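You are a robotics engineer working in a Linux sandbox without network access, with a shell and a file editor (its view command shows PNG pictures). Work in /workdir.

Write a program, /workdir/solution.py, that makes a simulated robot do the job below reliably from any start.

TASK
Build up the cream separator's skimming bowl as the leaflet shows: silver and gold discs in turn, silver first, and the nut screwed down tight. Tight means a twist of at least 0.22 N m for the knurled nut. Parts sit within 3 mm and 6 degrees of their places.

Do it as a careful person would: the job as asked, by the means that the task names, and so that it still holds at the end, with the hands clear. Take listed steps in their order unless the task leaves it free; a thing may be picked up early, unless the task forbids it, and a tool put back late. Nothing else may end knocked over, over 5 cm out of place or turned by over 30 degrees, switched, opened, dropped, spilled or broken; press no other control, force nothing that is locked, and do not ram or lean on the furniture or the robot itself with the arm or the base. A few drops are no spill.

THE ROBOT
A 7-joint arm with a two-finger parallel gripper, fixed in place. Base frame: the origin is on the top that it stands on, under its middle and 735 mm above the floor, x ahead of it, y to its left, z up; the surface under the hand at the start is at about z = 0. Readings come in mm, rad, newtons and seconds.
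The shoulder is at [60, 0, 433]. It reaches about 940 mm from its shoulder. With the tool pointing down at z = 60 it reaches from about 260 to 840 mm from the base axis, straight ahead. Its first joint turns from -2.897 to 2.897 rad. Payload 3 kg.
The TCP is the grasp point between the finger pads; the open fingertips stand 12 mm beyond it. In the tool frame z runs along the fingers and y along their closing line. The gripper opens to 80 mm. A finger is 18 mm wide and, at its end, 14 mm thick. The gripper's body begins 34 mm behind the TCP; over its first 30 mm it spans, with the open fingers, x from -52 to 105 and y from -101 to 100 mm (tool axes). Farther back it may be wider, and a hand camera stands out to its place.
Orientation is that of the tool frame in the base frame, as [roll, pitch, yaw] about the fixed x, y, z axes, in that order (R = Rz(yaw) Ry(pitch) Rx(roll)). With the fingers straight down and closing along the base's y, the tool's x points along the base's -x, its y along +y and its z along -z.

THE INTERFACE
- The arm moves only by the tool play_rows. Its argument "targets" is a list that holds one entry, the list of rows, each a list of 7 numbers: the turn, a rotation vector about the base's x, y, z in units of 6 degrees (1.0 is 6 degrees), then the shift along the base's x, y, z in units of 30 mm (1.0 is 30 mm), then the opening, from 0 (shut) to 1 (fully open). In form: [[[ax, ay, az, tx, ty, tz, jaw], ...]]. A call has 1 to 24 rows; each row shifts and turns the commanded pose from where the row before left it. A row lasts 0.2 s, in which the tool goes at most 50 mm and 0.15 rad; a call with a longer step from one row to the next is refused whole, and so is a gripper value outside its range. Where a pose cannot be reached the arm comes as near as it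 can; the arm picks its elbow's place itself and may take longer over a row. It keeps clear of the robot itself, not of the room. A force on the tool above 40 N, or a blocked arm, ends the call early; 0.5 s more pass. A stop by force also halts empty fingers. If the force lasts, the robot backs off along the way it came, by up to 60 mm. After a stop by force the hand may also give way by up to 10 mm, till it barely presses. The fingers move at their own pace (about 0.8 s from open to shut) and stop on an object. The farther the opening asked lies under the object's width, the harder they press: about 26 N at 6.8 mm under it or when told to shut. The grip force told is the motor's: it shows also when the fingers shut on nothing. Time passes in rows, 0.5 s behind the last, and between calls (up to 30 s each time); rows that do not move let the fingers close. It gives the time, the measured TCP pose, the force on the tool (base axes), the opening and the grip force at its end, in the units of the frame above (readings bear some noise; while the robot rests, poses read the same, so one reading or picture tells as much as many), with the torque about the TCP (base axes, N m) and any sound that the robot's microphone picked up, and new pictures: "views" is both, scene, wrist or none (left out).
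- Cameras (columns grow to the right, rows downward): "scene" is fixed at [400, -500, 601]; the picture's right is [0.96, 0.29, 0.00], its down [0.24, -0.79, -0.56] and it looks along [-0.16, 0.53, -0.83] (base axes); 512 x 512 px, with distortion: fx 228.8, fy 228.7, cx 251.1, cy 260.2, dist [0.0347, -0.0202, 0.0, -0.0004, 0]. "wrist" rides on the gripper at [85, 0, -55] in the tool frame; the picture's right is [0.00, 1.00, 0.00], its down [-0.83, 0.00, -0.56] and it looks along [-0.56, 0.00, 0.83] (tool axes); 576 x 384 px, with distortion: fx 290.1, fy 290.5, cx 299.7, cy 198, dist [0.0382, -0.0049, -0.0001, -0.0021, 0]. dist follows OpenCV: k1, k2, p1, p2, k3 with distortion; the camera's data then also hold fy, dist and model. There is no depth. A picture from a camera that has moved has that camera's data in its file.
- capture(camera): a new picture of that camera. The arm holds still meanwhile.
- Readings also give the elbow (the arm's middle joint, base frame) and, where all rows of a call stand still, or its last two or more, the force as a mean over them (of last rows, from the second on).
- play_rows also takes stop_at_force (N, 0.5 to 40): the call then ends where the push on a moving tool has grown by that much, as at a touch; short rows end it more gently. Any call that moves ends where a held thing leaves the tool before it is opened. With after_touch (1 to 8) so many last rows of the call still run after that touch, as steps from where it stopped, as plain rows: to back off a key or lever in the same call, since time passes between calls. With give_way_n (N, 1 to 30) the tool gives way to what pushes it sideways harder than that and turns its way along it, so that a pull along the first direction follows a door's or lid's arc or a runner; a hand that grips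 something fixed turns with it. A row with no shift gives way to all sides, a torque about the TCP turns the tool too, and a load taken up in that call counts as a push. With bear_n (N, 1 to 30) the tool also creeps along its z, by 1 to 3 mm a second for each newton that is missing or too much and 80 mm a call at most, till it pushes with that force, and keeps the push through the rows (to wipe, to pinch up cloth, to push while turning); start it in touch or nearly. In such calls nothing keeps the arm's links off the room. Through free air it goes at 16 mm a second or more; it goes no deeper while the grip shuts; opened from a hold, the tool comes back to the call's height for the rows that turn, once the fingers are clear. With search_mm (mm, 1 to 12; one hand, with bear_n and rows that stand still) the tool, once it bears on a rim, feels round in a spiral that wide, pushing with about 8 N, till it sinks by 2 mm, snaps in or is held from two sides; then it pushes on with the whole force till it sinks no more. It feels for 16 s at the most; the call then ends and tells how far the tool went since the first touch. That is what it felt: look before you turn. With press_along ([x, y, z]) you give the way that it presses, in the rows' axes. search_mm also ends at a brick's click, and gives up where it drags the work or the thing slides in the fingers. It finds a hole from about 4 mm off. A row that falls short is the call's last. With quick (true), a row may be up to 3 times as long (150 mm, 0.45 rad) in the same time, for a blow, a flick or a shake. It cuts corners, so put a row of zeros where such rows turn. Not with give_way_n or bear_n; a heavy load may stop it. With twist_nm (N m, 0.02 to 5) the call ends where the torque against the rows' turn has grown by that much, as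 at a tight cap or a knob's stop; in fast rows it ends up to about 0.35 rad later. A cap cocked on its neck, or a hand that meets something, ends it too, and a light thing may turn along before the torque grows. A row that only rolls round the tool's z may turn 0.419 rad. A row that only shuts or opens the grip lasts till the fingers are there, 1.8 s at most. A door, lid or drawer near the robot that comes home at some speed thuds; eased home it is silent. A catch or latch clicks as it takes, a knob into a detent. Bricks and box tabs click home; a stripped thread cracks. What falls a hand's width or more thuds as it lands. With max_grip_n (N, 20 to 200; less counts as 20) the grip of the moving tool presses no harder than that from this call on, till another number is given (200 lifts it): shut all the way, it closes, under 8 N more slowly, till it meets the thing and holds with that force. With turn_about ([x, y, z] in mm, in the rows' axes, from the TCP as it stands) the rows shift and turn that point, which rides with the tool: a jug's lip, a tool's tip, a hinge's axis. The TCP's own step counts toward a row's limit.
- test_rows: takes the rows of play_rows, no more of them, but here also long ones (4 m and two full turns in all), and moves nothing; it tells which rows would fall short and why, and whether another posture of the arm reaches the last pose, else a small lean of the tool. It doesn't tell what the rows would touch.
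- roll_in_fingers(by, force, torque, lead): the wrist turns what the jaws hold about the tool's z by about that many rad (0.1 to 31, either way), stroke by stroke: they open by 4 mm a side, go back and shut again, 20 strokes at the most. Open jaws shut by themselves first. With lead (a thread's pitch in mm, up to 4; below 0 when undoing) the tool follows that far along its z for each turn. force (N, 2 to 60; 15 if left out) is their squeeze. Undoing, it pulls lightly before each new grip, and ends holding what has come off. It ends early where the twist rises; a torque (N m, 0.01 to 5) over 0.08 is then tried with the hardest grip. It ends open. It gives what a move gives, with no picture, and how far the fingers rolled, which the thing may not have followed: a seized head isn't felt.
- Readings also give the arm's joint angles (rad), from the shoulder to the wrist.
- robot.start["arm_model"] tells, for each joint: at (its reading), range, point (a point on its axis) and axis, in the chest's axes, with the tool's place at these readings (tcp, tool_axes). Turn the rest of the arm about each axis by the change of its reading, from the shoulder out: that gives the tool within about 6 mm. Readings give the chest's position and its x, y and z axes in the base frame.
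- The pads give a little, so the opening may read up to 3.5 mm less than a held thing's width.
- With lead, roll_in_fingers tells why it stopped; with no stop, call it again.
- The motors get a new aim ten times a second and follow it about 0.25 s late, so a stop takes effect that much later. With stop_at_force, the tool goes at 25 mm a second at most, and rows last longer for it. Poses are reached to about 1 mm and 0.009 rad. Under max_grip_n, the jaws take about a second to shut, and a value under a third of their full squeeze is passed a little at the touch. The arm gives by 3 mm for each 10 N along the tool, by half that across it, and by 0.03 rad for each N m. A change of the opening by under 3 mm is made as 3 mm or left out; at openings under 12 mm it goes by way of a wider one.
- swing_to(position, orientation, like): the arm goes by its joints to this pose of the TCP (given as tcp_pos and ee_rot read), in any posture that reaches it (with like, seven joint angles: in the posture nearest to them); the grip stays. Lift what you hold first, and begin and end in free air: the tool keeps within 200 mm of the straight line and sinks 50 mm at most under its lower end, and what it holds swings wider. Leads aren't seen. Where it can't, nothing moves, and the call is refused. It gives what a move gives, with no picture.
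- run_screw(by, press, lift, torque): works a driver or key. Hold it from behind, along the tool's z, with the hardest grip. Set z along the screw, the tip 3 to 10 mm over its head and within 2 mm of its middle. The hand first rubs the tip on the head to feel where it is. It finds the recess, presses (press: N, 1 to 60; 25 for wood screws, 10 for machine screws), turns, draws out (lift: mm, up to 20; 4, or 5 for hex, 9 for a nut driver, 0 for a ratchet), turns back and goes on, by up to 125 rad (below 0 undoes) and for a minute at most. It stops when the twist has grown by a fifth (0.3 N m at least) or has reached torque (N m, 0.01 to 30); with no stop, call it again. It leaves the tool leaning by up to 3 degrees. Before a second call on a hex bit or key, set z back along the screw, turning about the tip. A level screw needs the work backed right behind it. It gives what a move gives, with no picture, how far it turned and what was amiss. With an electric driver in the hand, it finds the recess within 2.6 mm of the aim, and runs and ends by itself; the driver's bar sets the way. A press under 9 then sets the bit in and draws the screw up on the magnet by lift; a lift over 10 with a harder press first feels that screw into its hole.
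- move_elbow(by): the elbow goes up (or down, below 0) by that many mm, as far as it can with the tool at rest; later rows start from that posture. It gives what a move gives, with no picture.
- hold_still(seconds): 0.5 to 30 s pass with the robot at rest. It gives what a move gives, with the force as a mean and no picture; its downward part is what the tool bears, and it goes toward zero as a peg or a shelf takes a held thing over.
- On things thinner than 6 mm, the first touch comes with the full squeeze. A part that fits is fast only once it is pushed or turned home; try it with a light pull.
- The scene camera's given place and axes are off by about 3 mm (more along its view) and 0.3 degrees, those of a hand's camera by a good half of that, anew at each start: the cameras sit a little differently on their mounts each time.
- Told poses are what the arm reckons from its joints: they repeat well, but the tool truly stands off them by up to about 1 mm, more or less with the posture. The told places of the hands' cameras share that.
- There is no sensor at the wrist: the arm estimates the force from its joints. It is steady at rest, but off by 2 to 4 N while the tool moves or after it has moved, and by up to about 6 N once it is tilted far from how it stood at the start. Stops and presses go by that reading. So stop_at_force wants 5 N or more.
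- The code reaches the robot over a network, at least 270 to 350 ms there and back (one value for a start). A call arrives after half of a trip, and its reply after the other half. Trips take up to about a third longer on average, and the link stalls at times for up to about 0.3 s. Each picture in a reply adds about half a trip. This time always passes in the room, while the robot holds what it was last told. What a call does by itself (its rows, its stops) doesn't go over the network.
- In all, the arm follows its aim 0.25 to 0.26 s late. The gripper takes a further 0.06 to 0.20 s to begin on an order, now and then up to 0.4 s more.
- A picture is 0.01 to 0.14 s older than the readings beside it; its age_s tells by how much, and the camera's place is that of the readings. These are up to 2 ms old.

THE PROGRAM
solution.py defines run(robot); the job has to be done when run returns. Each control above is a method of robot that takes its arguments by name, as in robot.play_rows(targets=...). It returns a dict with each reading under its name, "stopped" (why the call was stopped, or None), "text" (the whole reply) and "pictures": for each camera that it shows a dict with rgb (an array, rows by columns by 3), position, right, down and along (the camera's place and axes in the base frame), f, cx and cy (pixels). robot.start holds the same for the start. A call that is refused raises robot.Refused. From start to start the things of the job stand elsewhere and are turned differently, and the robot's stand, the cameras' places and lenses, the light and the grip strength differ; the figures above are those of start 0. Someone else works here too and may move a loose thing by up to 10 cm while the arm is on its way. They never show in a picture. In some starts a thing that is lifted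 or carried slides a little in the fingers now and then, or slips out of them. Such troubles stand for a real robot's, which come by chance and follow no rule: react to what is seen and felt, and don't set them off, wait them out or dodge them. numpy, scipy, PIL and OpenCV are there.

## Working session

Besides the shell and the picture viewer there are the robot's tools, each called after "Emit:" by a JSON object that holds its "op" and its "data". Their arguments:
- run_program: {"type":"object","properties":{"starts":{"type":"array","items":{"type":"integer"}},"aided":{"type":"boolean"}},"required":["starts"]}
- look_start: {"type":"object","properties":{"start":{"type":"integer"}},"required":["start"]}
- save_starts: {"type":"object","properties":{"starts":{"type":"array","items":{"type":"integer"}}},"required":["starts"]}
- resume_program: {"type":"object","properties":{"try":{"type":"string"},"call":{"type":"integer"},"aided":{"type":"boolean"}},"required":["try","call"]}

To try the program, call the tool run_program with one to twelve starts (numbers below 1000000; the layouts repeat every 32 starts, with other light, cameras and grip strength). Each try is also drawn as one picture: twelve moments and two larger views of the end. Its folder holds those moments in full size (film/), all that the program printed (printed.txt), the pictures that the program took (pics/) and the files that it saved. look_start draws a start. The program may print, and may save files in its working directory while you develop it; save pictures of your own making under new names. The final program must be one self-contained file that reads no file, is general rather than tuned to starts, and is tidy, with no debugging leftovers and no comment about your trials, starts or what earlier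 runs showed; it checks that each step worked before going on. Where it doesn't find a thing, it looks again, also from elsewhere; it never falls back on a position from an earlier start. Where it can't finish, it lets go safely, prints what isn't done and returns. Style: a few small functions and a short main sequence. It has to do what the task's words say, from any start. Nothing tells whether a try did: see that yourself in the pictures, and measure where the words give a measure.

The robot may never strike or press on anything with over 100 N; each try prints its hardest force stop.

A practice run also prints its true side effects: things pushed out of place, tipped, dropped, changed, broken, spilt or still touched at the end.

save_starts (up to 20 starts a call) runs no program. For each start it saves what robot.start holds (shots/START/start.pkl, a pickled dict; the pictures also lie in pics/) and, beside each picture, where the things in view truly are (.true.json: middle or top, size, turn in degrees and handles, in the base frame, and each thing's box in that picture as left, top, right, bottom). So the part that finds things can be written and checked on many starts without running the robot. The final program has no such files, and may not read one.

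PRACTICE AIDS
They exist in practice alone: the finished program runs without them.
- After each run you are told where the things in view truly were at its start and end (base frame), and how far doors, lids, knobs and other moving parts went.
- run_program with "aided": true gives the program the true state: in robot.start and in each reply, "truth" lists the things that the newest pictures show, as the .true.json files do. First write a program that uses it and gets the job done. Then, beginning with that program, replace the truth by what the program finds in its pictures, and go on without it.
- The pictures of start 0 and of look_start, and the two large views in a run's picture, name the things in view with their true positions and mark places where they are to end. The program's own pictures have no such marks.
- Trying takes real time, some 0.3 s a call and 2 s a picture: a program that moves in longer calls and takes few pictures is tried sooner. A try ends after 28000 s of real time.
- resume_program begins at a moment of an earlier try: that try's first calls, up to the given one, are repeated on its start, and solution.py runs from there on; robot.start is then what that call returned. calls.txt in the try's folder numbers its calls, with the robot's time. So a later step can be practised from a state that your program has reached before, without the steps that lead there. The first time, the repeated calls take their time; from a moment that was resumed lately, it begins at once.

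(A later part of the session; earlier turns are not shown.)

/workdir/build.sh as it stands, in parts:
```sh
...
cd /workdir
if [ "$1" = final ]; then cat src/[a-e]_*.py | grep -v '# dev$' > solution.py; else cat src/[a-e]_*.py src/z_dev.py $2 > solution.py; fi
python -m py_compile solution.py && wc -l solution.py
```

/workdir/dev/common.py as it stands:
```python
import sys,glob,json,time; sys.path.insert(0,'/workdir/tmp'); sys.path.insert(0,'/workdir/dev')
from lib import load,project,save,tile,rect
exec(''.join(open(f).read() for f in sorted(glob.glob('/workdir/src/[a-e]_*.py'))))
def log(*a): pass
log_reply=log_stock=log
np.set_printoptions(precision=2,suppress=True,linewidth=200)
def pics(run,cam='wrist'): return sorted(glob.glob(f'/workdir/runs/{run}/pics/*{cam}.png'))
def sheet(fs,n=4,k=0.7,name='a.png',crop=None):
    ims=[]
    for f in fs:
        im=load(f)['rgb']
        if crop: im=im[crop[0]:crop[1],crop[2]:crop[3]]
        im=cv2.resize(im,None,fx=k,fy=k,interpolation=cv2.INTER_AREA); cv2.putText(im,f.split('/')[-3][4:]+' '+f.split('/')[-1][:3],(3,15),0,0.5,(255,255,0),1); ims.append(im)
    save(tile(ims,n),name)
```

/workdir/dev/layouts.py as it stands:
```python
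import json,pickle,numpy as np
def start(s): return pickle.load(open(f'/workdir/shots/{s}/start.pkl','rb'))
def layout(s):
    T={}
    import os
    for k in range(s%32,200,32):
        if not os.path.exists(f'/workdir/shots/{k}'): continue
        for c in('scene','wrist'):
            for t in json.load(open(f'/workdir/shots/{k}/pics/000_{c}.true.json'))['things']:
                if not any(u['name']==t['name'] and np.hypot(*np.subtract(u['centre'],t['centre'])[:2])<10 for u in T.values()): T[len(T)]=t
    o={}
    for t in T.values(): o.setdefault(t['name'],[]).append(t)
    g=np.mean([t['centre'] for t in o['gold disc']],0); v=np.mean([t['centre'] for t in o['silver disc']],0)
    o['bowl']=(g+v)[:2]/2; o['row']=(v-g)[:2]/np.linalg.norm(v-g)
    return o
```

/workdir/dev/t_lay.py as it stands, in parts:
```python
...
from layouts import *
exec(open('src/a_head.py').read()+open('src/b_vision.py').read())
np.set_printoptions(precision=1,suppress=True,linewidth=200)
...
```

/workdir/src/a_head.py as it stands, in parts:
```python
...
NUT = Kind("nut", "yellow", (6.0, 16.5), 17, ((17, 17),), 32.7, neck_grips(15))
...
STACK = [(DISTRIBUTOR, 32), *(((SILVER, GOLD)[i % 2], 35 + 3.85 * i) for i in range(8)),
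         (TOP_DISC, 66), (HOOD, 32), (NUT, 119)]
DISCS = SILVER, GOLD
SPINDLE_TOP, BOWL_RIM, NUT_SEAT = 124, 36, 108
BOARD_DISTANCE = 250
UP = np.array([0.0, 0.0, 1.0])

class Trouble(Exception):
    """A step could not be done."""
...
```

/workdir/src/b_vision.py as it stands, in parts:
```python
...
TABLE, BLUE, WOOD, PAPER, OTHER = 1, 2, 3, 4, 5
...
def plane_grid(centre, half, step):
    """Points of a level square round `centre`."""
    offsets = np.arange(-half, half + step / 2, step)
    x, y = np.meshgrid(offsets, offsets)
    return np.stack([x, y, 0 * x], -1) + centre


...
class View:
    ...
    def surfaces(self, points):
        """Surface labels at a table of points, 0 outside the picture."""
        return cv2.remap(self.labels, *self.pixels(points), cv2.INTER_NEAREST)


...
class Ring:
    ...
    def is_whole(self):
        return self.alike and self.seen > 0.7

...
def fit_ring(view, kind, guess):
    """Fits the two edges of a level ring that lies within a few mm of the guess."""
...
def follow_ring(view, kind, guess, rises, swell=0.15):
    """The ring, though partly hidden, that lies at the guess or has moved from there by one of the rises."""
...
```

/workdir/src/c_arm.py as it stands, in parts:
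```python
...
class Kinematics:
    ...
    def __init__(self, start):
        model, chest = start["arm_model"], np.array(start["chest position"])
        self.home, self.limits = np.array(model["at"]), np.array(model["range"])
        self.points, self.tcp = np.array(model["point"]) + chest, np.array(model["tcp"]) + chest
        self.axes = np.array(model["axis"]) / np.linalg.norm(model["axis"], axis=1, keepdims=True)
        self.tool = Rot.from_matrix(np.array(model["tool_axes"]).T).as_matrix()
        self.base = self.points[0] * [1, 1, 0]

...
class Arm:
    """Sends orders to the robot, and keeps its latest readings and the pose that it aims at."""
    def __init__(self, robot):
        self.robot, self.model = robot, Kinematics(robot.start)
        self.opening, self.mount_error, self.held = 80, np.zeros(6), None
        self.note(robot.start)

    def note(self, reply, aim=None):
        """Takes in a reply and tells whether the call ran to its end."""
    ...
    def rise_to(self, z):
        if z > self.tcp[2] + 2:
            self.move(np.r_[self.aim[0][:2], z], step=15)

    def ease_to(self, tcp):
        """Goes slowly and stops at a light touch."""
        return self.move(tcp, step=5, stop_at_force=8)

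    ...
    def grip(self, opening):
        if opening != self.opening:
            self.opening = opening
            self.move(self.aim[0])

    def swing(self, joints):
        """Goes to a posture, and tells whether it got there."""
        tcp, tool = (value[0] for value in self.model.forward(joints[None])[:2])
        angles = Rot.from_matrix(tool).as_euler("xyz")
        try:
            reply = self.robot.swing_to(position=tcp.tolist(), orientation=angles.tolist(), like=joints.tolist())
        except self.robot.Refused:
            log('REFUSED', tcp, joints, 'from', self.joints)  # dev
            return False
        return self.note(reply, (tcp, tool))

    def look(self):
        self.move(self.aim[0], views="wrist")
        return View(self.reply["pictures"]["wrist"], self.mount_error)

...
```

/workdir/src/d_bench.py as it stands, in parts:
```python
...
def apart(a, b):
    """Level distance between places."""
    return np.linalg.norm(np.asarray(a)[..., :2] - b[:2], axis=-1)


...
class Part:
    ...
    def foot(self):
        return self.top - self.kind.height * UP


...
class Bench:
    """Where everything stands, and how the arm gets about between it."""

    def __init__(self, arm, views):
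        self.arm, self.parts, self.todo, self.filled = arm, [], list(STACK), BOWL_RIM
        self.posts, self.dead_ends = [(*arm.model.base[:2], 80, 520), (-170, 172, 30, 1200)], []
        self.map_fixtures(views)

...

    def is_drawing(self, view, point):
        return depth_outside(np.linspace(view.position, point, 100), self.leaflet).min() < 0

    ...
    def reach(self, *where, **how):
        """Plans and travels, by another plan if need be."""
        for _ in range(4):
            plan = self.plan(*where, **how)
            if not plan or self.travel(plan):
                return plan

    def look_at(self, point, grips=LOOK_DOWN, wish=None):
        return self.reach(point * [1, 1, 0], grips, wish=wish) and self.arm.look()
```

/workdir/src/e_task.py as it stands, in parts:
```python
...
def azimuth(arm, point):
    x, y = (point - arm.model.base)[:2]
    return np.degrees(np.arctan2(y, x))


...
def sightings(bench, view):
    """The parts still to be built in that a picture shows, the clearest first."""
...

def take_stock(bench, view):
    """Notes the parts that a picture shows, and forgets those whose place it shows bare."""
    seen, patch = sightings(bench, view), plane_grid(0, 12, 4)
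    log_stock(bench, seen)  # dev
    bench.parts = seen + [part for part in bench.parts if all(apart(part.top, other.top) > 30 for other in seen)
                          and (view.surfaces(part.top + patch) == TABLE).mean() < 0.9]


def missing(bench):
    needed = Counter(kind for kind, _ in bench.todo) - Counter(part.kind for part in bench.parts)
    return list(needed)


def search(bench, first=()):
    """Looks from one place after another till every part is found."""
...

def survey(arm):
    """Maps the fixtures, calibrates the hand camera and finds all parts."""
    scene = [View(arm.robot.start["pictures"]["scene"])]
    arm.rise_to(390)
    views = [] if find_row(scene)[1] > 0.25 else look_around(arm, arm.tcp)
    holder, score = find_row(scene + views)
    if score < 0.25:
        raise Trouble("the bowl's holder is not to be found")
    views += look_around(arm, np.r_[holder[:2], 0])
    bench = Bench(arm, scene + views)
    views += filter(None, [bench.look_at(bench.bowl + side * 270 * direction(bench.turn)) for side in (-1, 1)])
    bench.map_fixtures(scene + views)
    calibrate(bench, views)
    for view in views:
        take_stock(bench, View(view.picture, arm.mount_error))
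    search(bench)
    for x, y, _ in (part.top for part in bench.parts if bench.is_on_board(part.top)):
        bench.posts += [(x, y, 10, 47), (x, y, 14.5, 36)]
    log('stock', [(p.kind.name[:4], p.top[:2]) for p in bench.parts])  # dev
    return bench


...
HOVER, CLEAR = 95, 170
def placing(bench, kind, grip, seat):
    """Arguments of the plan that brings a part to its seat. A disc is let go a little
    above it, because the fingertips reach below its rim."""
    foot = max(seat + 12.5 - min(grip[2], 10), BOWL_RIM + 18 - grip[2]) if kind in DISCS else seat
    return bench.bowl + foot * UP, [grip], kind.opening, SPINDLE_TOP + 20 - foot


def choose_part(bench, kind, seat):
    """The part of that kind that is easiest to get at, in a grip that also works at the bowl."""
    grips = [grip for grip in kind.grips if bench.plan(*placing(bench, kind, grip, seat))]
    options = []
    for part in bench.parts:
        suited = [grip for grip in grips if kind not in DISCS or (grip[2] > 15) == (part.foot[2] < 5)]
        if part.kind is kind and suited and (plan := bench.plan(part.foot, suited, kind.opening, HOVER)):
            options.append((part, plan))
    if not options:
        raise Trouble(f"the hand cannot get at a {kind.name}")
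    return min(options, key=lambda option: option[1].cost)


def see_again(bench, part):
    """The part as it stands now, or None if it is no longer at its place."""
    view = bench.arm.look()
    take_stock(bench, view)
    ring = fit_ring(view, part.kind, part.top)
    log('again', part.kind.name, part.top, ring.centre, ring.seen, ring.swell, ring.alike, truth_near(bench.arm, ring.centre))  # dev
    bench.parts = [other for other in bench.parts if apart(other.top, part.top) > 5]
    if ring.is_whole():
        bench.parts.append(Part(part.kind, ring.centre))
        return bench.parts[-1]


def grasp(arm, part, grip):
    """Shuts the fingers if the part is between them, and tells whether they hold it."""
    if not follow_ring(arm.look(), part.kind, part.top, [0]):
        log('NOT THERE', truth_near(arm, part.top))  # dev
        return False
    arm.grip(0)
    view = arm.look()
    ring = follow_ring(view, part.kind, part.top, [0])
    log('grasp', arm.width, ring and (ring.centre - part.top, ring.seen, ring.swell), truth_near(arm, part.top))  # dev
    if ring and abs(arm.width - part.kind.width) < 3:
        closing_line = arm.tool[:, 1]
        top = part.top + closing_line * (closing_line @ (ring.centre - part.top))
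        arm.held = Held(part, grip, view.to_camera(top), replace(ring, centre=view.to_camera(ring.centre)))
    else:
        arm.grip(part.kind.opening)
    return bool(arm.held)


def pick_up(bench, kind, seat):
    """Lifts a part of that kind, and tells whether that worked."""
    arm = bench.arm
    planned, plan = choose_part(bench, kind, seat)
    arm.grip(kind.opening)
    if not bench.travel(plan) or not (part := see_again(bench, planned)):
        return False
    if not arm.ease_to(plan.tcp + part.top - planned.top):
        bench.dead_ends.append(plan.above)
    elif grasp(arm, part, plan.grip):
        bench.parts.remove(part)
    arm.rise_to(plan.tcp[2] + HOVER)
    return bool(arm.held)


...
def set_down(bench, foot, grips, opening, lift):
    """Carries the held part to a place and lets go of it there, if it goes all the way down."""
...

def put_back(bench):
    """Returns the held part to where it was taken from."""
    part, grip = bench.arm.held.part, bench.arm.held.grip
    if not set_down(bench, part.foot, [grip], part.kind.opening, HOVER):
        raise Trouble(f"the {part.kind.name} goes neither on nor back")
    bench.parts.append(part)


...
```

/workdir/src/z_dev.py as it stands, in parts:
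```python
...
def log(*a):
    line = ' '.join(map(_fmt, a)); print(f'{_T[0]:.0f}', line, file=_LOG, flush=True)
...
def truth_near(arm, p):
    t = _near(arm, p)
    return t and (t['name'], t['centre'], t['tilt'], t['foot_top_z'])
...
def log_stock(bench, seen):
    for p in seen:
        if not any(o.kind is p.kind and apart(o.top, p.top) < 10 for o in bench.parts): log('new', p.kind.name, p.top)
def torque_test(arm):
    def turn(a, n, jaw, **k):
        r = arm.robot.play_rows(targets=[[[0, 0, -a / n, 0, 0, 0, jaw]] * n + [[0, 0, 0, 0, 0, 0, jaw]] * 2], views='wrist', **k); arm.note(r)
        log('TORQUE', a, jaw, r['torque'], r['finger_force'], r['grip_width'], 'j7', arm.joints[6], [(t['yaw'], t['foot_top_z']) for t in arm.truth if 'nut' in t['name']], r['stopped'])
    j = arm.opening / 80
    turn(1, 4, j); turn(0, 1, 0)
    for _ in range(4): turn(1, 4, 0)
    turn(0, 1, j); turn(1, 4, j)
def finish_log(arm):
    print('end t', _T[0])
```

Emit:
{"op": "resume_program", "data": {"try": "021_start12", "call": 239, "aided": true}}

```text
start 12: the program ran to its end; ended at 720 s after 27 calls; force stops 0; side effects: none; picture: runs/025_start12/film.png
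truly, at the start (base frame, mm): milk distributor middle [104.0, 467.0, 32.0], turned -138.0 degrees; silver disc middle [285.0, 725.0, 36.0], turned -90.0 degrees; silver disc middle [375.0, 725.0, 36.0], turned -90.0 degrees; silver disc middle [285.0, 635.0, 36.0], turned -90.0 degrees; silver disc middle [375.0, 635.0, 36.0], turned -90.0 degrees; gold disc middle [285.0, 225.0, 36.0], turned -90.0 degrees; gold disc middle [375.0, 225.0, 36.0], turned -90.0 degrees; gold disc middle [285.0, 135.0, 36.0], turned -90.0 degrees; gold disc middle [375.0, 135.0, 36.0], turned -90.0 degrees; top disc middle [458.0, 362.0, 16.0], turned 87.0 degrees; bowl hood middle [177.0, 609.0, 38.0], turned -92.0 degrees; knurled nut middle [223.0, 321.0, 9.0], turned -48.0 degrees
truly, at the end (base frame, mm): bowl hood middle [330.0, 430.0, 70.0], turned -116.0 degrees; knurled nut middle [330.0, 430.0, 117.0], turned -67.0 degrees; bowl bottom middle [330.0, 430.0, 66.0], turned -91.0 degrees; skimming bowl leaflet middle [631.0, 363.0, 133.0], turned -90.0 degrees
```

```bash
cd /workdir; paste runs/024_start1/log.txt runs/025_start12/log.txt | cut -c1-400
```

```text
0 -6 0.65 -0.02 51.70 j7 0.55 yaw -138.08 (-94.00)	0 -6 0.65 0.00 52.20 j7 0.59 yaw -160.60 (-59.00)
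0 -6 0.65 -0.09 51.70 j7 0.47 yaw -132.30 (-94.00)	0 -6 0.65 0.10 52.20 j7 0.51 yaw -154.93 (-59.00)
0 2 0.65 -0.14 51.70 j7 0.50 yaw -134.19 (-94.00)	0 2 0.65 0.05 52.20 j7 0.54 yaw -156.47 (-59.00)
0 2 0.65 -0.06 51.70 j7 0.52 yaw -136.02 (-94.00)	0 2 0.65 -0.03 52.20 j7 0.56 yaw -158.37 (-59.00)
0 2 0.65 -0.06 51.70 j7 0.55 yaw -138.20 (-94.00)	0 2 0.65 0.14 52.20 j7 0.59 yaw -160.71 (-59.00)
0 0 0 -0.08 33.00 j7 0.55 yaw -138.20 (-94.00)	0 0 0 0.13 33.00 j7 0.59 yaw -160.71 (-59.00)
0 2 0 -0.11 33.00 j7 0.58 yaw -140.09 (-96.00)	0 2 0 0.09 32.80 j7 0.62 yaw -162.72 (-60.00)
0 2 0 -0.03 33.00 j7 0.60 yaw -141.81 (-98.00)	0 2 0 0.04 32.50 j7 0.65 yaw -164.61 (-60.00)
0 2 0 0.07 33.00 j7 0.63 yaw -143.87 (-100.00)	0 2 0 0.08 32.20 j7 0.68 yaw -166.62 (-60.00)
0 2 0 0.19 33.00 j7 0.66 yaw -145.82 (-102.00)	0 2 0 0.10 32.20 j7 0.70 yaw -168.51 (-61.00)
0 2 0 0.29 33.00 j7 0.69 yaw -147.71 (-104.00)	0 2 0 0.09 32.20 j7 0.73 yaw -170.23 (-62.00)
0 2 0 0.45 33.00 j7 0.71 yaw -149.48 (-106.00)	0 2 0 0.45 32.20 j7 0.75 yaw -171.89 (-63.00)
0 2 0 0.38 33.00 j7 0.74 yaw -151.49 (-108.00)	0 2 0 0.45 32.20 j7 0.78 yaw -174.01 (-65.00)
0 2 0 0.45 33.00 j7 0.77 yaw -153.38 (-110.00)	0 2 0 0.53 32.50 j7 0.81 yaw -176.01 (-66.00)
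0 2 0 0.66 33.00 j7 0.79 yaw -155.10 (-111.00)	0 2 0 0.34 32.80 j7 0.84 yaw -178.19 (-66.00)
0 2 0 0.58 33.00 j7 0.82 yaw -156.93 (-113.00)	0 2 0 0.35 33.00 j7 0.87 yaw 179.68 (-66.00)
0 2 0 0.57 33.20 j7 0.84 yaw -159.00 (-113.00)	0 2 0 0.33 33.00 j7 0.89 yaw 177.96 (-66.00)
0 2 0 0.45 33.20 j7 0.88 yaw -161.12 (-113.00)	0 2 0 0.35 33.20 j7 0.93 yaw 175.61 (-66.00)
0 2 0 0.42 33.40 j7 0.91 yaw -163.12 (-114.00)	0 2 0 0.20 33.50 j7 0.95 yaw 173.89 (-67.00)
0 2 0 0.44 33.40 j7 0.94 yaw -165.18 (-114.00)	0 2 0 0.30 33.50 j7 0.98 yaw 171.89 (-67.00)
0 2 0 0.39 33.40 j7 0.97 yaw -167.48 (-114.00)	0 2 0 0.28 33.50 j7 1.01 yaw 169.94 (-67.00)
0 2 0 0.27 33.40 j7 0.99 yaw -169.42 (-114.00)	0 2 0 0.21 33.80 j7 1.04 yaw 167.70 (-67.00)
0 2 0 0.28 33.40 j7 1.03 yaw -171.72 (-114.00)	0 2 0 0.16 33.80 j7 1.06 yaw 165.93 (-67.00)
0 0 0.65 -0.10 52.30 j7 1.03 yaw -172.17 (-114.00)	0 0 0.65 0.00 51.80 j7 1.07 yaw 165.30 (-67.00)
0 2 0.65 -0.04 52.30 j7 1.06 yaw -173.89 (-114.00)	0 2 0.65 -0.02 51.80 j7 1.10 yaw 163.46 (-67.00)
0 2 0.65 -0.13 52.30 j7 1.09 yaw -176.18 (-114.00)	0 2 0.65 0.07 51.80 j7 1.13 yaw 161.52 (-67.00)
```

```bash
cd /workdir; cp -r src bak/src_021; python - <<'E'
import re
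p='src/e_task.py'; s=open(p).read()
a=s.index('def take_stock'); b=s.index('def missing')
s=s[:a]+'''def take_stock(bench, view):
    """Notes the parts in a picture, forgets those whose place it shows bare, and tells whether any is new."""
    seen, known, patch = sightings(bench, view), bench.parts, plane_grid(0, 12, 4)
    log_stock(bench, seen)  # dev
    bench.parts = seen + [part for part in known if all(apart(part.top, other.top) > 30 for other in seen)
                          and (view.surfaces(part.top + patch) == TABLE).mean() < 0.9]
    return any(all(apart(part.top, other.top) > 8 for other in known) for part in seen)


'''+s[b:]
a=s.index('def choose_part'); b=s.index('def grasp')
s=s[:a]+'''def choose_part(bench, kind, seat):
    """The part of that kind that is easiest to get at, in a grip that also works at the bowl."""
    grips = [grip for grip in kind.grips if bench.plan(*placing(bench, kind, grip, seat))]
    parts, options = [part for part in bench.parts if part.kind is kind], []
    for part in [part for part in parts if bench.is_on_spindle(part.top)] or parts:
        suited = [grip for grip in grips if kind not in DISCS or (grip[2] > 15) == (part.foot[2] < 5)]
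        if suited and (plan := bench.plan(part.foot, suited, kind.opening, HOVER)):
            options.append((part, plan))
    if not options:
        raise Trouble(f"the hand cannot get at a {kind.name}")
    return min(options, key=lambda option: option[1].cost)


def see_again(bench, part):
    """Takes a part off the list and gives it as it stands now, or None if something has been moved."""
    view = bench.arm.look()
    if take_stock(bench, view):
        return None
    ring = fit_ring(view, part.kind, part.top)
    log('again', part.kind.name, part.top, ring.centre, ring.seen, ring.swell, ring.alike, truth_near(bench.arm, ring.centre))  # dev
    bench.parts = [other for other in bench.parts if apart(other.top, part.top) > 8]
    if ring.is_whole() or ring.alike and bench.is_on_spindle(part.top):
        return Part(part.kind, ring.centre)


'''+s[b:]
s=s.replace('''def grasp(arm, part, grip):
    """Shuts the fingers if the part is between them, and tells whether they hold it."""
    if not follow_ring(arm.look(), part.kind, part.top, [0]):
        log('NOT THERE', truth_near(arm, part.top))  # dev
        return False
''','''def grasp(arm, part, grip):
    """Shuts the fingers if the part is between them, and notes how they hold it."""
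    if not follow_ring(arm.look(), part.kind, part.top, [0]):
        log('NOT THERE', truth_near(arm, part.top))  # dev
        return
''').replace('''        arm.grip(part.kind.opening)
    return bool(arm.held)
''','''        arm.grip(part.kind.opening)
''').replace('''    if not arm.ease_to(plan.tcp + part.top - planned.top):
        bench.dead_ends.append(plan.above)
    elif grasp(arm, part, plan.grip):
        bench.parts.remove(part)
''','''    if arm.ease_to(plan.tcp + part.top - planned.top):
        grasp(arm, part, plan.grip)
    else:
        bench.dead_ends.append(plan.above)
''')
a=s.index('def put_back')
s=s[:a]+'''def bring(bench, kind, seat):
    """Takes a part to its seat, or back to its place if it will not go on, and tells whether it went on."""
    arm = bench.arm
    try:
        if pick_up(bench, kind, seat):
            if set_down(bench, *placing(bench, kind, arm.held.grip, seat)):
                return True
            if not set_down(bench, arm.held.part.foot, [arm.held.grip], kind.opening, HOVER):
                raise Trouble(f"the {kind.name} goes neither on nor back")
    except Slipped:
        log('SLIPPED', kind.name, arm.reply)  # dev
        arm.grip(kind.opening)
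    arm.rise_to(CLEAR)
    take_stock(bench, arm.look())
    log('LANDED', [(t['centre'], t['tilt'], t['foot_top_z']) for t in arm.truth if kind.name in t['name']])  # dev
    return False


def height_over(bench, kind, seat, play):
    """How far above its seat a part is on the spindle, if it is there. What seems amiss is looked at from other sides."""
    guess, rises, found = bench.bowl + (seat + kind.height) * UP, np.arange(0, SPINDLE_TOP + 4 - seat, 1.5), []
    for turn in (None, 110, 250):
        view = bench.look_at(bench.bowl, [(0, 0, CLEAR)], turn and azimuth(bench.arm, bench.bowl) + turn)
        ring = view and follow_ring(view, kind, guess, rises)
        log('on spindle', kind.name, ring and (ring.centre - guess, ring.seen, ring.swell), truth_near(bench.arm, guess))  # dev
        if ring and bench.is_on_spindle(ring.centre):
            found.append(ring.centre[2] - guess[2])
            if found[-1] < play:
                break
    return min(found, default=np.inf)


# ---------------------------------------------------------------- the job

def build_in(bench, kind, seat, play=7):
    """Sees one part to its seat, taking it up anew if it is moved, slips or sticks on the way."""
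    for _ in range(10):
        search(bench, [bench.arm.tcp])
        if bring(bench, kind, seat) or missing(bench):
            height = height_over(bench, kind, seat, play)
            if height < play:
                bench.filled = max(bench.filled, seat + kind.body[0][1])
                return
            if height < np.inf:
                bench.parts.append(Part(kind, bench.bowl + (seat + height + kind.height) * UP))
    raise Trouble(f"the {kind.name} could not be brought to its seat")


def tighten(bench, play=4):
    """Turns the nut till it resists with the twist asked for and is seen to be down on the hood."""
    arm, height = bench.arm, STACK[-1][1] - NUT_SEAT
    for _ in range(3):
        arm.grip(NUT.opening)
        plan = bench.reach(bench.bowl + (NUT_SEAT + height) * UP, NUT.grips[:1], NUT.opening, 45)
        resists = plan and arm.ease_to(plan.tcp) and any(arm.screw(TWIST, PITCH) for _ in range(4))
        arm.rise_to(CLEAR)
        height = height_over(bench, NUT, NUT_SEAT, play)
        if resists and height < play:
            return
        if height == np.inf:
            break
    raise Trouble("the nut could not be screwed down tight")


def withdraw(arm):
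    """Sets down anything that is still held, and lifts the hand clear."""
    if arm.held:
        kind, arm.held = arm.held.part.kind, None
        arm.ease_to(arm.tcp * [1, 1, 0])
        arm.grip(kind.opening)
    arm.rise_to(260)


def run(robot):
    arm, todo = Arm(robot), list(STACK)
    try:
        bench = survey(arm, todo)
        while todo:
            build_in(bench, *todo[0])
            todo.pop(0)
        tighten(bench)
        print("The bowl is built up and its nut is tight.")
    except (Trouble, robot.Refused) as trouble:
        print(f"Stopped: {trouble}. Not done:", ", ".join([kind.name for kind, _ in todo] + ["tightening"]))
    withdraw(arm)
    finish_log(arm)  # dev
'''
s=s.replace('def survey(arm):','def survey(arm, todo):').replace('Bench(arm, scene + views)','Bench(arm, scene + views, todo)')
open(p,'w').write(s)

p='src/d_bench.py'; s=open(p).read()
s=s.replace('''    def __init__(self, arm, views):
        self.arm, self.parts, self.todo, self.filled = arm, [], list(STACK), BOWL_RIM''','''    def __init__(self, arm, views, todo):
        self.arm, self.parts, self.todo, self.filled = arm, [], todo, BOWL_RIM''')
s=s.replace('''    def is_drawing(''','''    def is_on_spindle(self, point):
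        return apart(point, self.bowl) < 4

    def is_drawing(''')
open(p,'w').write(s)

p='src/c_arm.py'; s=open(p).read()
s=s.replace('''    def swing(self, joints):''','''    def screw(self, twist, pitch):
        """Rolls what is between the fingers for a while, and tells whether it has come to resist with that twist."""
        self.note(self.robot.roll_in_fingers(by=31, force=15, torque=twist, lead=pitch))
        self.opening = self.width
        return "rose to the torque" in (self.reply["stopped"] or "")

    def swing(self, joints):''')
open(p,'w').write(s)

p='src/a_head.py'; s=open(p).read()
s=s.replace('''BOARD_DISTANCE = 250
''','''PITCH, TWIST = 1.75, 0.3    # of the nut; 0.22 N m counts as tight
BOARD_DISTANCE = 250
''')
open(p,'w').write(s)
p='src/z_dev.py'; s=open(p).read()
a=s.index('def torque_test'); b=s.index('def finish_log'); s=s[:a]+s[b:]
open(p,'w').write(s)
E
./build.sh; cat dev/t_feas.py
```

```text
895 solution.py
exec(open('/workdir/dev/common.py').read())
from layouts import layout,start
KINDS={'milk distributor':DISTRIBUTOR,'silver disc':SILVER,'gold disc':GOLD,'top disc':TOP_DISC,'bowl hood':HOOD,'knurled nut':NUT}
class Rb: pass
def make(s):
    r=Rb(); r.start=start(s); arm=Arm(r); L=layout(s)
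    b=Bench.__new__(Bench); mf=Bench.map_fixtures
    g=globals(); keep={k:g[k] for k in('find_row','find_leaflet','find_wall','find_tin')}
    turn=np.degrees(np.arctan2(*L['row'][::-1])); bowl=np.r_[L['bowl'],0]
    lf=L.get('skimming bowl leaflet')
    if lf: c=np.array(lf[0]['centre'],float); yaw=lf[0]['yaw']
    else: c=bowl+280*direction(turn-90); yaw=turn
    if direction(yaw-90.)@(c-bowl)<0: yaw+=180
    e=c-96*direction(yaw-90.)
    g['find_row']=lambda v:((*L['bowl'],turn),1); g['find_leaflet']=lambda *a:((e[0],e[1],float(yaw)),1); g['find_wall']=lambda *a:450; g['find_tin']=lambda *a:None
    Bench.__init__(b,arm,[]); g.update(keep)
    for n,k in KINDS.items():
        for t in L.get(n,[]): b.parts.append(Part(k,np.r_[t['centre'][:2],k.rests_at+k.height].astype(float)))
    for p in b.parts:
        if p.kind in DISCS: b.posts+=[(*p.top[:2],10,47),(*p.top[:2],14.5,36)]
    return b
def feas(s):
    b=make(s); out=[]
    while b.todo:
        kind,seat=b.todo[0]
        c=[p for p in b.parts if p.kind is kind]
        try: plans=[choose_part(b,kind,seat)[::-1]]
        except Trouble: plans=[]
        if plans:
            pl,p=min(plans,key=lambda x:x[0].cost); b.parts.remove(p); out.append(str(kind.grips.index(pl.grip)))
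            pass
        elif c:
            p=c[0]; out.append(f'[{kind.name[:4]} {p.top[:2]} r{np.linalg.norm(p.top[:2]-[60,0]):.0f}]'); b.parts.remove(p)
        else: out.append('?')
        b.filled=max(b.filled,seat+kind.body[0][1]); b.todo.pop(0)
    return f"{s}:{''.join(out)}"
if __name__=='__main__':
    from multiprocessing import Pool
    print(*Pool(2).map(feas,list(map(int,sys.argv[1:])) or range(32)))
```

```bash
cd /workdir; sed -i 's/Bench.__init__(b,arm,\[\])/Bench.__init__(b,arm,[],list(STACK))/' dev/t_feas.py; cat > dev/ev.sh <<'E'
#!/bin/bash
# usage: ev.sh RUN  -> events per start
for d in /workdir/runs/$1_*; do echo "== $(basename $d) $(cat $d/printed.txt | tr '\n' ' ' | cut -c1-150)"; grep "SLIPPED\|LANDED\|STUCK\|REFUSED\|NO ROUTE\|NOT THERE\|leant\|on spindle .*None\|in hand .*None err" $d/log.txt | cut -c1-${2:-220}; done
E
chmod +x dev/ev.sh
```

```text
(no output)
```

Emit:
{"op": "run_program", "data": {"starts": [26,2,31,9,22,25,0,27,15,3,4,5], "aided": true}}

```text
start 26: the program ran to its end; ended at 746 s after 314 calls; force stops 0; side effects: none; picture: runs/026_start26/film.png
truly, at the start (base frame, mm): milk distributor middle [334.0, 396.0, 32.0], turned -151.0 degrees; silver disc middle [714.0, 523.0, 36.0], turned -135.0 degrees; silver disc middle [778.0, 460.0, 36.0], turned -135.0 degrees; silver disc middle [650.0, 460.0, 36.0], turned -135.0 degrees; silver disc middle [714.0, 396.0, 36.0], turned -135.0 degrees; gold disc middle [361.0, 170.0, 36.0], turned -135.0 degrees; gold disc middle [424.0, 106.0, 36.0], turned -135.0 degrees; gold disc middle [297.0, 106.0, 36.0], turned -135.0 degrees; gold disc middle [361.0, 42.0, 36.0], turned -135.0 degrees; top disc middle [504.0, 526.0, 16.0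], turned -113.0 degrees; bowl hood middle [667.0, 242.0, 38.0], turned -174.0 degrees; knurled nut middle [535.0, -77.0, 9.0], turned 46.0 degrees
truly, at the end (base frame, mm): bowl hood middle [537.0, 283.0, 70.0], turned -166.0 degrees; knurled nut middle [428.0, 203.0, 9.0], turned -147.0 degrees; bowl bottom middle [538.0, 283.0, 66.0], turned -135.0 degrees
Stopped: a nut is not to be found standing upright. Not done: nut, tightening
end t 745.9

start 2: the program ran to its end; ended at 679 s after 247 calls; force stops 0; side effects: none; picture: runs/026_start2/film.png
truly, at the start (base frame, mm): milk distributor middle [110.0, 438.0, 32.0], turned -1.0 degrees; silver disc middle [285.0, 725.0, 36.0], turned -90.0 degrees; silver disc middle [375.0, 725.0, 36.0], turned -90.0 degrees; silver disc middle [285.0, 635.0, 36.0], turned -90.0 degrees; silver disc middle [375.0, 635.0, 36.0], turned -90.0 degrees; gold disc middle [285.0, 225.0, 36.0], turned -90.0 degrees; gold disc middle [375.0, 225.0, 36.0], turned -90.0 degrees; gold disc middle [285.0, 135.0, 36.0], turned -90.0 degrees; gold disc middle [375.0, 135.0, 36.0], turned -90.0 degrees; top disc middle [251.0, 538.0, 16.0], turned -69.0 degrees; bowl hood middle [394.0, 534.0, 38.0], turned 172.0 degrees; knurled nut middle [192.0, 370.0, 9.0], turned 126.0 degrees; bowl bottom middle [330.0, 430.0, 66.0], turned -90.0 degrees; skimming bowl leaflet middle [625.0, 418.0, 133.0], turned -97.0 degrees
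truly, at the end (base frame, mm): bowl hood middle [330.0, 431.0, 70.0], turned 171.0 degrees; knurled nut middle [330.0, 430.0, 117.0], turned 106.0 degrees; bowl bottom middle [330.0, 430.0, 66.0], turned -91.0 degrees; skimming bowl leaflet middle [625.0, 418.0, 133.0], turned -97.0 degrees
The bowl is built up and its nut is tight.
end t 678.5

start 31: the program ran to its end; ended at 698 s after 249 calls; force stops 1, the hardest at 40 N; side effects: none; picture: runs/026_start31/film.png
truly, at the start (base frame, mm): milk distributor middle [415.0, 132.0, 32.0], turned 44.0 degrees; silver disc middle [785.0, 382.0, 36.0], turned -135.0 degrees; silver disc middle [849.0, 318.0, 36.0], turned -135.0 degrees; silver disc middle [721.0, 318.0, 36.0], turned -135.0 degrees; silver disc middle [785.0, 255.0, 36.0], turned -135.0 degrees; gold disc middle [431.0, 28.0, 36.0], turned -135.0 degrees; gold disc middle [495.0, -35.0, 36.0], turned -135.0 degrees; gold disc middle [368.0, -35.0, 36.0], turned -135.0 degrees; gold disc middle [431.0, -99.0, 36.0], turned -135.0 degrees; top disc middle [421.0, 231.0, 16.0], turned -43.0 degrees; bowl hood middle [709.0, 72.0, 38.0], turned 0.0 degrees; knurled nut middle [341.0, 102.0, 9.0], turned -152.0 degrees; bowl bottom middle [608.0, 141.0, 66.0], turned -135.0 degrees; skimming bowl leaflet middle [847.0, -46.0, 133.0], turned -138.0 degrees
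truly, at the end (base frame, mm): bowl hood middle [608.0, 142.0, 70.0], turned 6.0 degrees; knurled nut middle [608.0, 141.0, 117.0], turned -178.0 degrees; bowl bottom middle [608.0, 141.0, 66.0], turned -136.0 degrees; skimming bowl leaflet middle [847.0, -46.0, 133.0], turned -138.0 degrees
The bowl is built up and its nut is tight.
end t 697.9

start 9: the program ran to its end; ended at 687 s after 252 calls; force stops 1, the hardest at 40 N; side effects: none; picture: runs/026_start9/film.png
truly, at the start (base frame, mm): milk distributor middle [354.0, 61.0, 32.0], turned 166.0 degrees; silver disc middle [679.0, 276.0, 36.0], turned -135.0 degrees; silver disc middle [742.0, 212.0, 36.0], turned -135.0 degrees; silver disc middle [615.0, 212.0, 36.0], turned -135.0 degrees; silver disc middle [679.0, 149.0, 36.0], turned -135.0 degrees; gold disc middle [325.0, -78.0, 36.0], turned -135.0 degrees; gold disc middle [389.0, -141.0, 36.0], turned -135.0 degrees; gold disc middle [262.0, -141.0, 36.0], turned -135.0 degrees; gold disc middle [325.0, -205.0, 36.0], turned -135.0 degrees; top disc middle [422.0, 174.0, 16.0], turned -30.0 degrees; bowl hood middle [422.0, -49.0, 38.0], turned -55.0 degrees; knurled nut middle [604.0, 114.0, 9.0], turned -47.0 degrees; bowl bottom middle [502.0, 35.0, 66.0], turned -135.0 degrees; skimming bowl leaflet middle [707.0, -61.0, 133.0], turned -142.0 degrees
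truly, at the end (base frame, mm): bowl hood middle [502.0, 35.0, 70.0], turned -43.0 degrees; knurled nut middle [502.0, 35.0, 117.0], turned -63.0 degrees; bowl bottom middle [502.0, 35.0, 66.0], turned -136.0 degrees; skimming bowl leaflet middle [707.0, -61.0, 133.0], turned -142.0 degrees
The bowl is built up and its nut is tight.
end t 687.1

start 22: the program ran to its end; ended at 716 s after 262 calls; force stops 1, the hardest at 40 N; side effects: none; picture: runs/026_start22/film.png
truly, at the start (base frame, mm): milk distributor middle [82.0, 714.0, 32.0], turned 2.0 degrees; silver disc middle [185.0, 725.0, 36.0], turned -90.0 degrees; silver disc middle [275.0, 725.0, 36.0], turned -90.0 degrees; silver disc middle [185.0, 635.0, 36.0], turned -90.0 degrees; silver disc middle [275.0, 635.0, 36.0], turned -90.0 degrees; gold disc middle [185.0, 225.0, 36.0], turned -90.0 degrees; gold disc middle [275.0, 225.0, 36.0], turned -90.0 degrees; gold disc middle [185.0, 135.0, 36.0], turned -90.0 degrees; gold disc middle [275.0, 135.0, 36.0], turned -90.0 degrees; top disc middle [440.0, 159.0, 16.0], turned -67.0 degrees; bowl hood middle [344.0, 357.0, 38.0], turned 132.0 degrees; knurled nut middle [151.0, 292.0, 9.0], turned -85.0 degrees; bowl bottom middle [230.0, 430.0, 66.0], turned -90.0 degrees
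truly, at the end (base frame, mm): bowl hood middle [230.0, 430.0, 70.0], turned 146.0 degrees; knurled nut middle [230.0, 430.0, 117.0], turned -69.0 degrees; bowl bottom middle [230.0, 430.0, 66.0], turned -91.0 degrees; skimming bowl leaflet middle [543.0, 487.0, 133.0], turned -96.0 degrees
The bowl is built up and its nut is tight.
end t 715.6

start 25: the program ran to its end; ended at 684 s after 247 calls; force stops 1, the hardest at 40 N; side effects: none; picture: runs/026_start25/film.png
truly, at the start (base frame, mm): milk distributor middle [187.0, 680.0, 32.0], turned -145.0 degrees; silver disc middle [285.0, 775.0, 36.0], turned -90.0 degrees; silver disc middle [375.0, 775.0, 36.0], turned -90.0 degrees; silver disc middle [285.0, 685.0, 36.0], turned -90.0 degrees; silver disc middle [375.0, 685.0, 36.0], turned -90.0 degrees; gold disc middle [285.0, 275.0, 36.0], turned -90.0 degrees; gold disc middle [375.0, 275.0, 36.0], turned -90.0 degrees; gold disc middle [285.0, 185.0, 36.0], turned -90.0 degrees; gold disc middle [375.0, 185.0, 36.0], turned -90.0 degrees; top disc middle [174.0, 463.0, 16.0], turned -161.0 degrees; bowl hood middle [479.0, 515.0, 38.0], turned 32.0 degrees; knurled nut middle [491.0, 393.0, 9.0], turned -134.0 degrees; bowl bottom middle [330.0, 480.0, 66.0], turned -90.0 degrees
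truly, at the end (base frame, mm): bowl hood middle [330.0, 479.0, 70.0], turned 38.0 degrees; knurled nut middle [330.0, 480.0, 117.0], turned -131.0 degrees; bowl bottom middle [330.0, 480.0, 66.0], turned -91.0 degrees; skimming bowl leaflet middle [657.0, 514.0, 133.0], turned -92.0 degrees
The bowl is built up and its nut is tight.
end t 684.2

start 0: the program ran to its end; ended at 681 s after 252 calls; force stops 0; side effects: none; picture: runs/026_start0/film.png
truly, at the start (base frame, mm): milk distributor middle [319.0, -349.0, 32.0], turned -85.0 degrees; silver disc middle [675.0, -185.0, 36.0], turned 180.0 degrees; silver disc middle [675.0, -275.0, 36.0], turned 180.0 degrees; silver disc middle [585.0, -185.0, 36.0], turned 180.0 degrees; silver disc middle [585.0, -275.0, 36.0], turned 180.0 degrees; gold disc middle [175.0, -185.0, 36.0], turned 180.0 degrees; gold disc middle [175.0, -275.0, 36.0], turned 180.0 degrees; gold disc middle [85.0, -185.0, 36.0], turned 180.0 degrees; gold disc middle [85.0, -275.0, 36.0], turned 180.0 degrees; top disc middle [278.0, -84.0, 16.0], turned -169.0 degrees; bowl hood middle [387.0, -88.0, 38.0], turned -73.0 degrees; knurled nut middle [458.0, -330.0, 9.0], turned 55.0 degrees; bowl bottom middle [380.0, -230.0, 66.0], turned 180.0 degrees
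truly, at the end (base frame, mm): bowl hood middle [380.0, -230.0, 70.0], turned -97.0 degrees; knurled nut middle [380.0, -230.0, 117.0], turned 54.0 degrees; bowl bottom middle [380.0, -230.0, 66.0], turned 179.0 degrees; skimming bowl leaflet middle [378.0, -521.0, 133.0], turned 177.0 degrees
The bowl is built up and its nut is tight.
end t 681.0

start 27: the program ran to its end; ended at 310 s after 109 calls; force stops 0; side effects: none; picture: runs/026_start27/film.png
truly, at the start (base frame, mm): milk distributor middle [280.0, 519.0, 32.0], turned -1.0 degrees; silver disc middle [285.0, 425.0, 36.0], turned -90.0 degrees; silver disc middle [375.0, 425.0, 36.0], turned -90.0 degrees; silver disc middle [285.0, 335.0, 36.0], turned -90.0 degrees; silver disc middle [375.0, 335.0, 36.0], turned -90.0 degrees; gold disc middle [285.0, -75.0, 36.0], turned -90.0 degrees; gold disc middle [375.0, -75.0, 36.0], turned -90.0 degrees; gold disc middle [285.0, -165.0, 36.0], turned -90.0 degrees; gold disc middle [375.0, -165.0, 36.0], turned -90.0 degrees; top disc middle [352.0, 241.0, 16.0], turned -141.0 degrees; bowl hood middle [466.0, 132.0, 38.0], turned -19.0 degrees; knurled nut middle [445.0, -23.0, 9.0], turned 86.0 degrees; skimming bowl leaflet middle [632.0, 50.0, 133.0], turned -91.0 degrees; bowl bottom middle [330.0, 130.0, 66.0], turned -90.0 degrees
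truly, at the end (base frame, mm): milk distributor middle [329.0, 130.0, 64.0], turned -31.0 degrees; silver disc middle [285.0, 425.0, 36.0], turned -90.0 degrees; silver disc middle [375.0, 425.0, 36.0], turned -90.0 degrees; silver disc middle [285.0, 335.0, 36.0], turned -90.0 degrees; silver disc middle [375.0, 335.0, 36.0], turned -90.0 degrees; gold disc middle [285.0, -75.0, 36.0], turned -90.0 degrees; gold disc middle [375.0, -75.0, 36.0], turned -90.0 degrees; gold disc middle [285.0, -165.0, 36.0], turned -90.0 degrees; gold disc middle [375.0, -165.0, 36.0], turned -90.0 degrees; top disc middle [352.0, 241.0, 16.0], turned -141.0 degrees; bowl hood middle [466.0, 132.0, 38.0], turned -19.0 degrees; knurled nut middle [445.0, -23.0, 9.0], turned 86.0 degrees; washing soda tin middle [670.0, -470.0, 65.0], turned -90.0 degrees
Stopped: a distributor is not to be found standing upright. Not done: distributor, silver disc, gold disc, silver disc, gold disc, silver disc, gold disc, silver disc, gold disc, top disc, hood, nut, tightening
end t 310.0

start 15: the program ran to its end; ended at 698 s after 247 calls; force stops 1, the hardest at 40 N; side effects: none; picture: runs/026_start15/film.png
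truly, at the start (base frame, mm): milk distributor middle [462.0, 9.0, 32.0], turned -46.0 degrees; silver disc middle [276.0, 42.0, 36.0], turned 45.0 degrees; silver disc middle [212.0, 106.0, 36.0], turned 45.0 degrees; silver disc middle [339.0, 106.0, 36.0], turned 45.0 degrees; silver disc middle [276.0, 170.0, 36.0], turned 45.0 degrees; gold disc middle [629.0, 396.0, 36.0], turned 45.0 degrees; gold disc middle [566.0, 459.0, 36.0], turned 45.0 degrees; gold disc middle [693.0, 459.0, 36.0], turned 45.0 degrees; gold disc middle [629.0, 523.0, 36.0], turned 45.0 degrees; top disc middle [555.0, 138.0, 16.0], turned -95.0 degrees; bowl hood middle [184.0, 230.0, 38.0], turned -60.0 degrees; knurled nut middle [597.0, 297.0, 9.0], turned -98.0 degrees; skimming bowl leaflet middle [354.0, 564.0, 133.0], turned 34.0 degrees; bowl bottom middle [453.0, 283.0, 66.0], turned 45.0 degrees
truly, at the end (base frame, mm): bowl hood middle [453.0, 283.0, 70.0], turned -84.0 degrees; knurled nut middle [453.0, 283.0, 117.0], turned -102.0 degrees; bowl bottom middle [453.0, 283.0, 66.0], turned 44.0 degrees; skimming bowl leaflet middle [354.0, 564.0, 133.0], turned 34.0 degrees
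The bowl is built up and its nut is tight.
end t 698.3

start 3: the program ran to its end; ended at 688 s after 253 calls; force stops 0; side effects: none; picture: runs/026_start3/film.png
truly, at the start (base frame, mm): milk distributor middle [294.0, 653.0, 32.0], turned 2.0 degrees; silver disc middle [285.0, 525.0, 36.0], turned -90.0 degrees; silver disc middle [375.0, 525.0, 36.0], turned -90.0 degrees; silver disc middle [285.0, 435.0, 36.0], turned -90.0 degrees; silver disc middle [375.0, 435.0, 36.0], turned -90.0 degrees; gold disc middle [285.0, 25.0, 36.0], turned -90.0 degrees; gold disc middle [375.0, 25.0, 36.0], turned -90.0 degrees; gold disc middle [285.0, -65.0, 36.0], turned -90.0 degrees; gold disc middle [375.0, -65.0, 36.0], turned -90.0 degrees; top disc middle [107.0, 322.0, 16.0], turned -44.0 degrees; bowl hood middle [511.0, 458.0, 38.0], turned -169.0 degrees; knurled nut middle [488.0, 41.0, 9.0], turned -68.0 degrees; bowl bottom middle [330.0, 230.0, 66.0], turned -90.0 degrees; skimming bowl leaflet middle [641.0, 162.0, 133.0], turned -91.0 degrees
truly, at the end (base frame, mm): bowl hood middle [330.0, 230.0, 70.0], turned -174.0 degrees; knurled nut middle [330.0, 230.0, 117.0], turned -43.0 degrees; bowl bottom middle [330.0, 230.0, 66.0], turned -91.0 degrees; skimming bowl leaflet middle [641.0, 162.0, 133.0], turned -91.0 degrees
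The bowl is built up and its nut is tight.
end t 687.8

start 4: the program ran to its end; ended at 708 s after 252 calls; force stops 0; side effects: none; picture: runs/026_start4/film.png
truly, at the start (base frame, mm): milk distributor middle [398.0, 358.0, 32.0], turned 106.0 degrees; silver disc middle [235.0, 625.0, 36.0], turned -90.0 degrees; silver disc middle [325.0, 625.0, 36.0], turned -90.0 degrees; silver disc middle [235.0, 535.0, 36.0], turned -90.0 degrees; silver disc middle [325.0, 535.0, 36.0], turned -90.0 degrees; gold disc middle [235.0, 125.0, 36.0], turned -90.0 degrees; gold disc middle [325.0, 125.0, 36.0], turned -90.0 degrees; gold disc middle [235.0, 35.0, 36.0], turned -90.0 degrees; gold disc middle [325.0, 35.0, 36.0], turned -90.0 degrees; top disc middle [90.0, 314.0, 16.0], turned 83.0 degrees; bowl hood middle [436.0, 665.0, 38.0], turned 137.0 degrees; knurled nut middle [327.0, 220.0, 9.0], turned 106.0 degrees; bowl bottom middle [280.0, 330.0, 66.0], turned -90.0 degrees; skimming bowl leaflet middle [584.0, 331.0, 133.0], turned -96.0 degrees
truly, at the end (base frame, mm): bowl hood middle [280.0, 329.0, 70.0], turned 126.0 degrees; knurled nut middle [280.0, 330.0, 117.0], turned 110.0 degrees; bowl bottom middle [280.0, 330.0, 66.0], turned -89.0 degrees; skimming bowl leaflet middle [584.0, 331.0, 133.0], turned -96.0 degrees
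The bowl is built up and its nut is tight.
end t 707.7

start 5: the program ran to its end; ended at 657 s after 302 calls; force stops 0; side effects: none; picture: runs/026_start5/film.png
truly, at the start (base frame, mm): milk distributor middle [456.0, 149.0, 32.0], turned -116.0 degrees; silver disc middle [643.0, 240.0, 36.0], turned -135.0 degrees; silver disc middle [707.0, 177.0, 36.0], turned -135.0 degrees; silver disc middle [580.0, 177.0, 36.0], turned -135.0 degrees; silver disc middle [643.0, 113.0, 36.0], turned -135.0 degrees; gold disc middle [290.0, -113.0, 36.0], turned -135.0 degrees; gold disc middle [354.0, -177.0, 36.0], turned -135.0 degrees; gold disc middle [226.0, -177.0, 36.0], turned -135.0 degrees; gold disc middle [290.0, -240.0, 36.0], turned -135.0 degrees; top disc middle [285.0, 65.0, 16.0], turned -55.0 degrees; bowl hood middle [623.0, -18.0, 38.0], turned 111.0 degrees; knurled nut middle [126.0, -188.0, 9.0], turned -96.0 degrees; bowl bottom middle [467.0, 0.0, 66.0], turned -135.0 degrees; skimming bowl leaflet middle [696.0, -213.0, 133.0], turned -137.0 degrees
truly, at the end (base frame, mm): milk distributor middle [467.0, 0.0, 64.0], turned -138.0 degrees; silver disc middle [467.0, 0.0, 52.0], turned -172.0 degrees; silver disc middle [467.0, 0.0, 68.0], turned -165.0 degrees; silver disc middle [467.0, 0.0, 45.0], turned -157.0 degrees; silver disc middle [467.0, 0.0, 60.0], turned -158.0 degrees; gold disc middle [467.0, 0.0, 56.0], turned -100.0 degrees; gold disc middle [467.0, 0.0, 49.0], turned -97.0 degrees; gold disc middle [467.0, 0.0, 72.0], turned -135.0 degrees; gold disc middle [467.0, 0.0, 64.0], turned -83.0 degrees; top disc middle [466.0, 0.0, 82.0], turned -160.0 degrees; bowl hood middle [710.0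, -54.0, 34.0], turned 53.0 degrees; knurled nut middle [126.0, -188.0, 9.0], turned -96.0 degrees; bowl bottom middle [467.0, 0.0, 66.0], turned -135.0 degrees; skimming bowl leaflet middle [706.0, -225.0, 133.0], turned -140.0 degrees
Stopped: the hood could not be brought to its seat. Not done: hood, nut, tightening
end t 657.2
```

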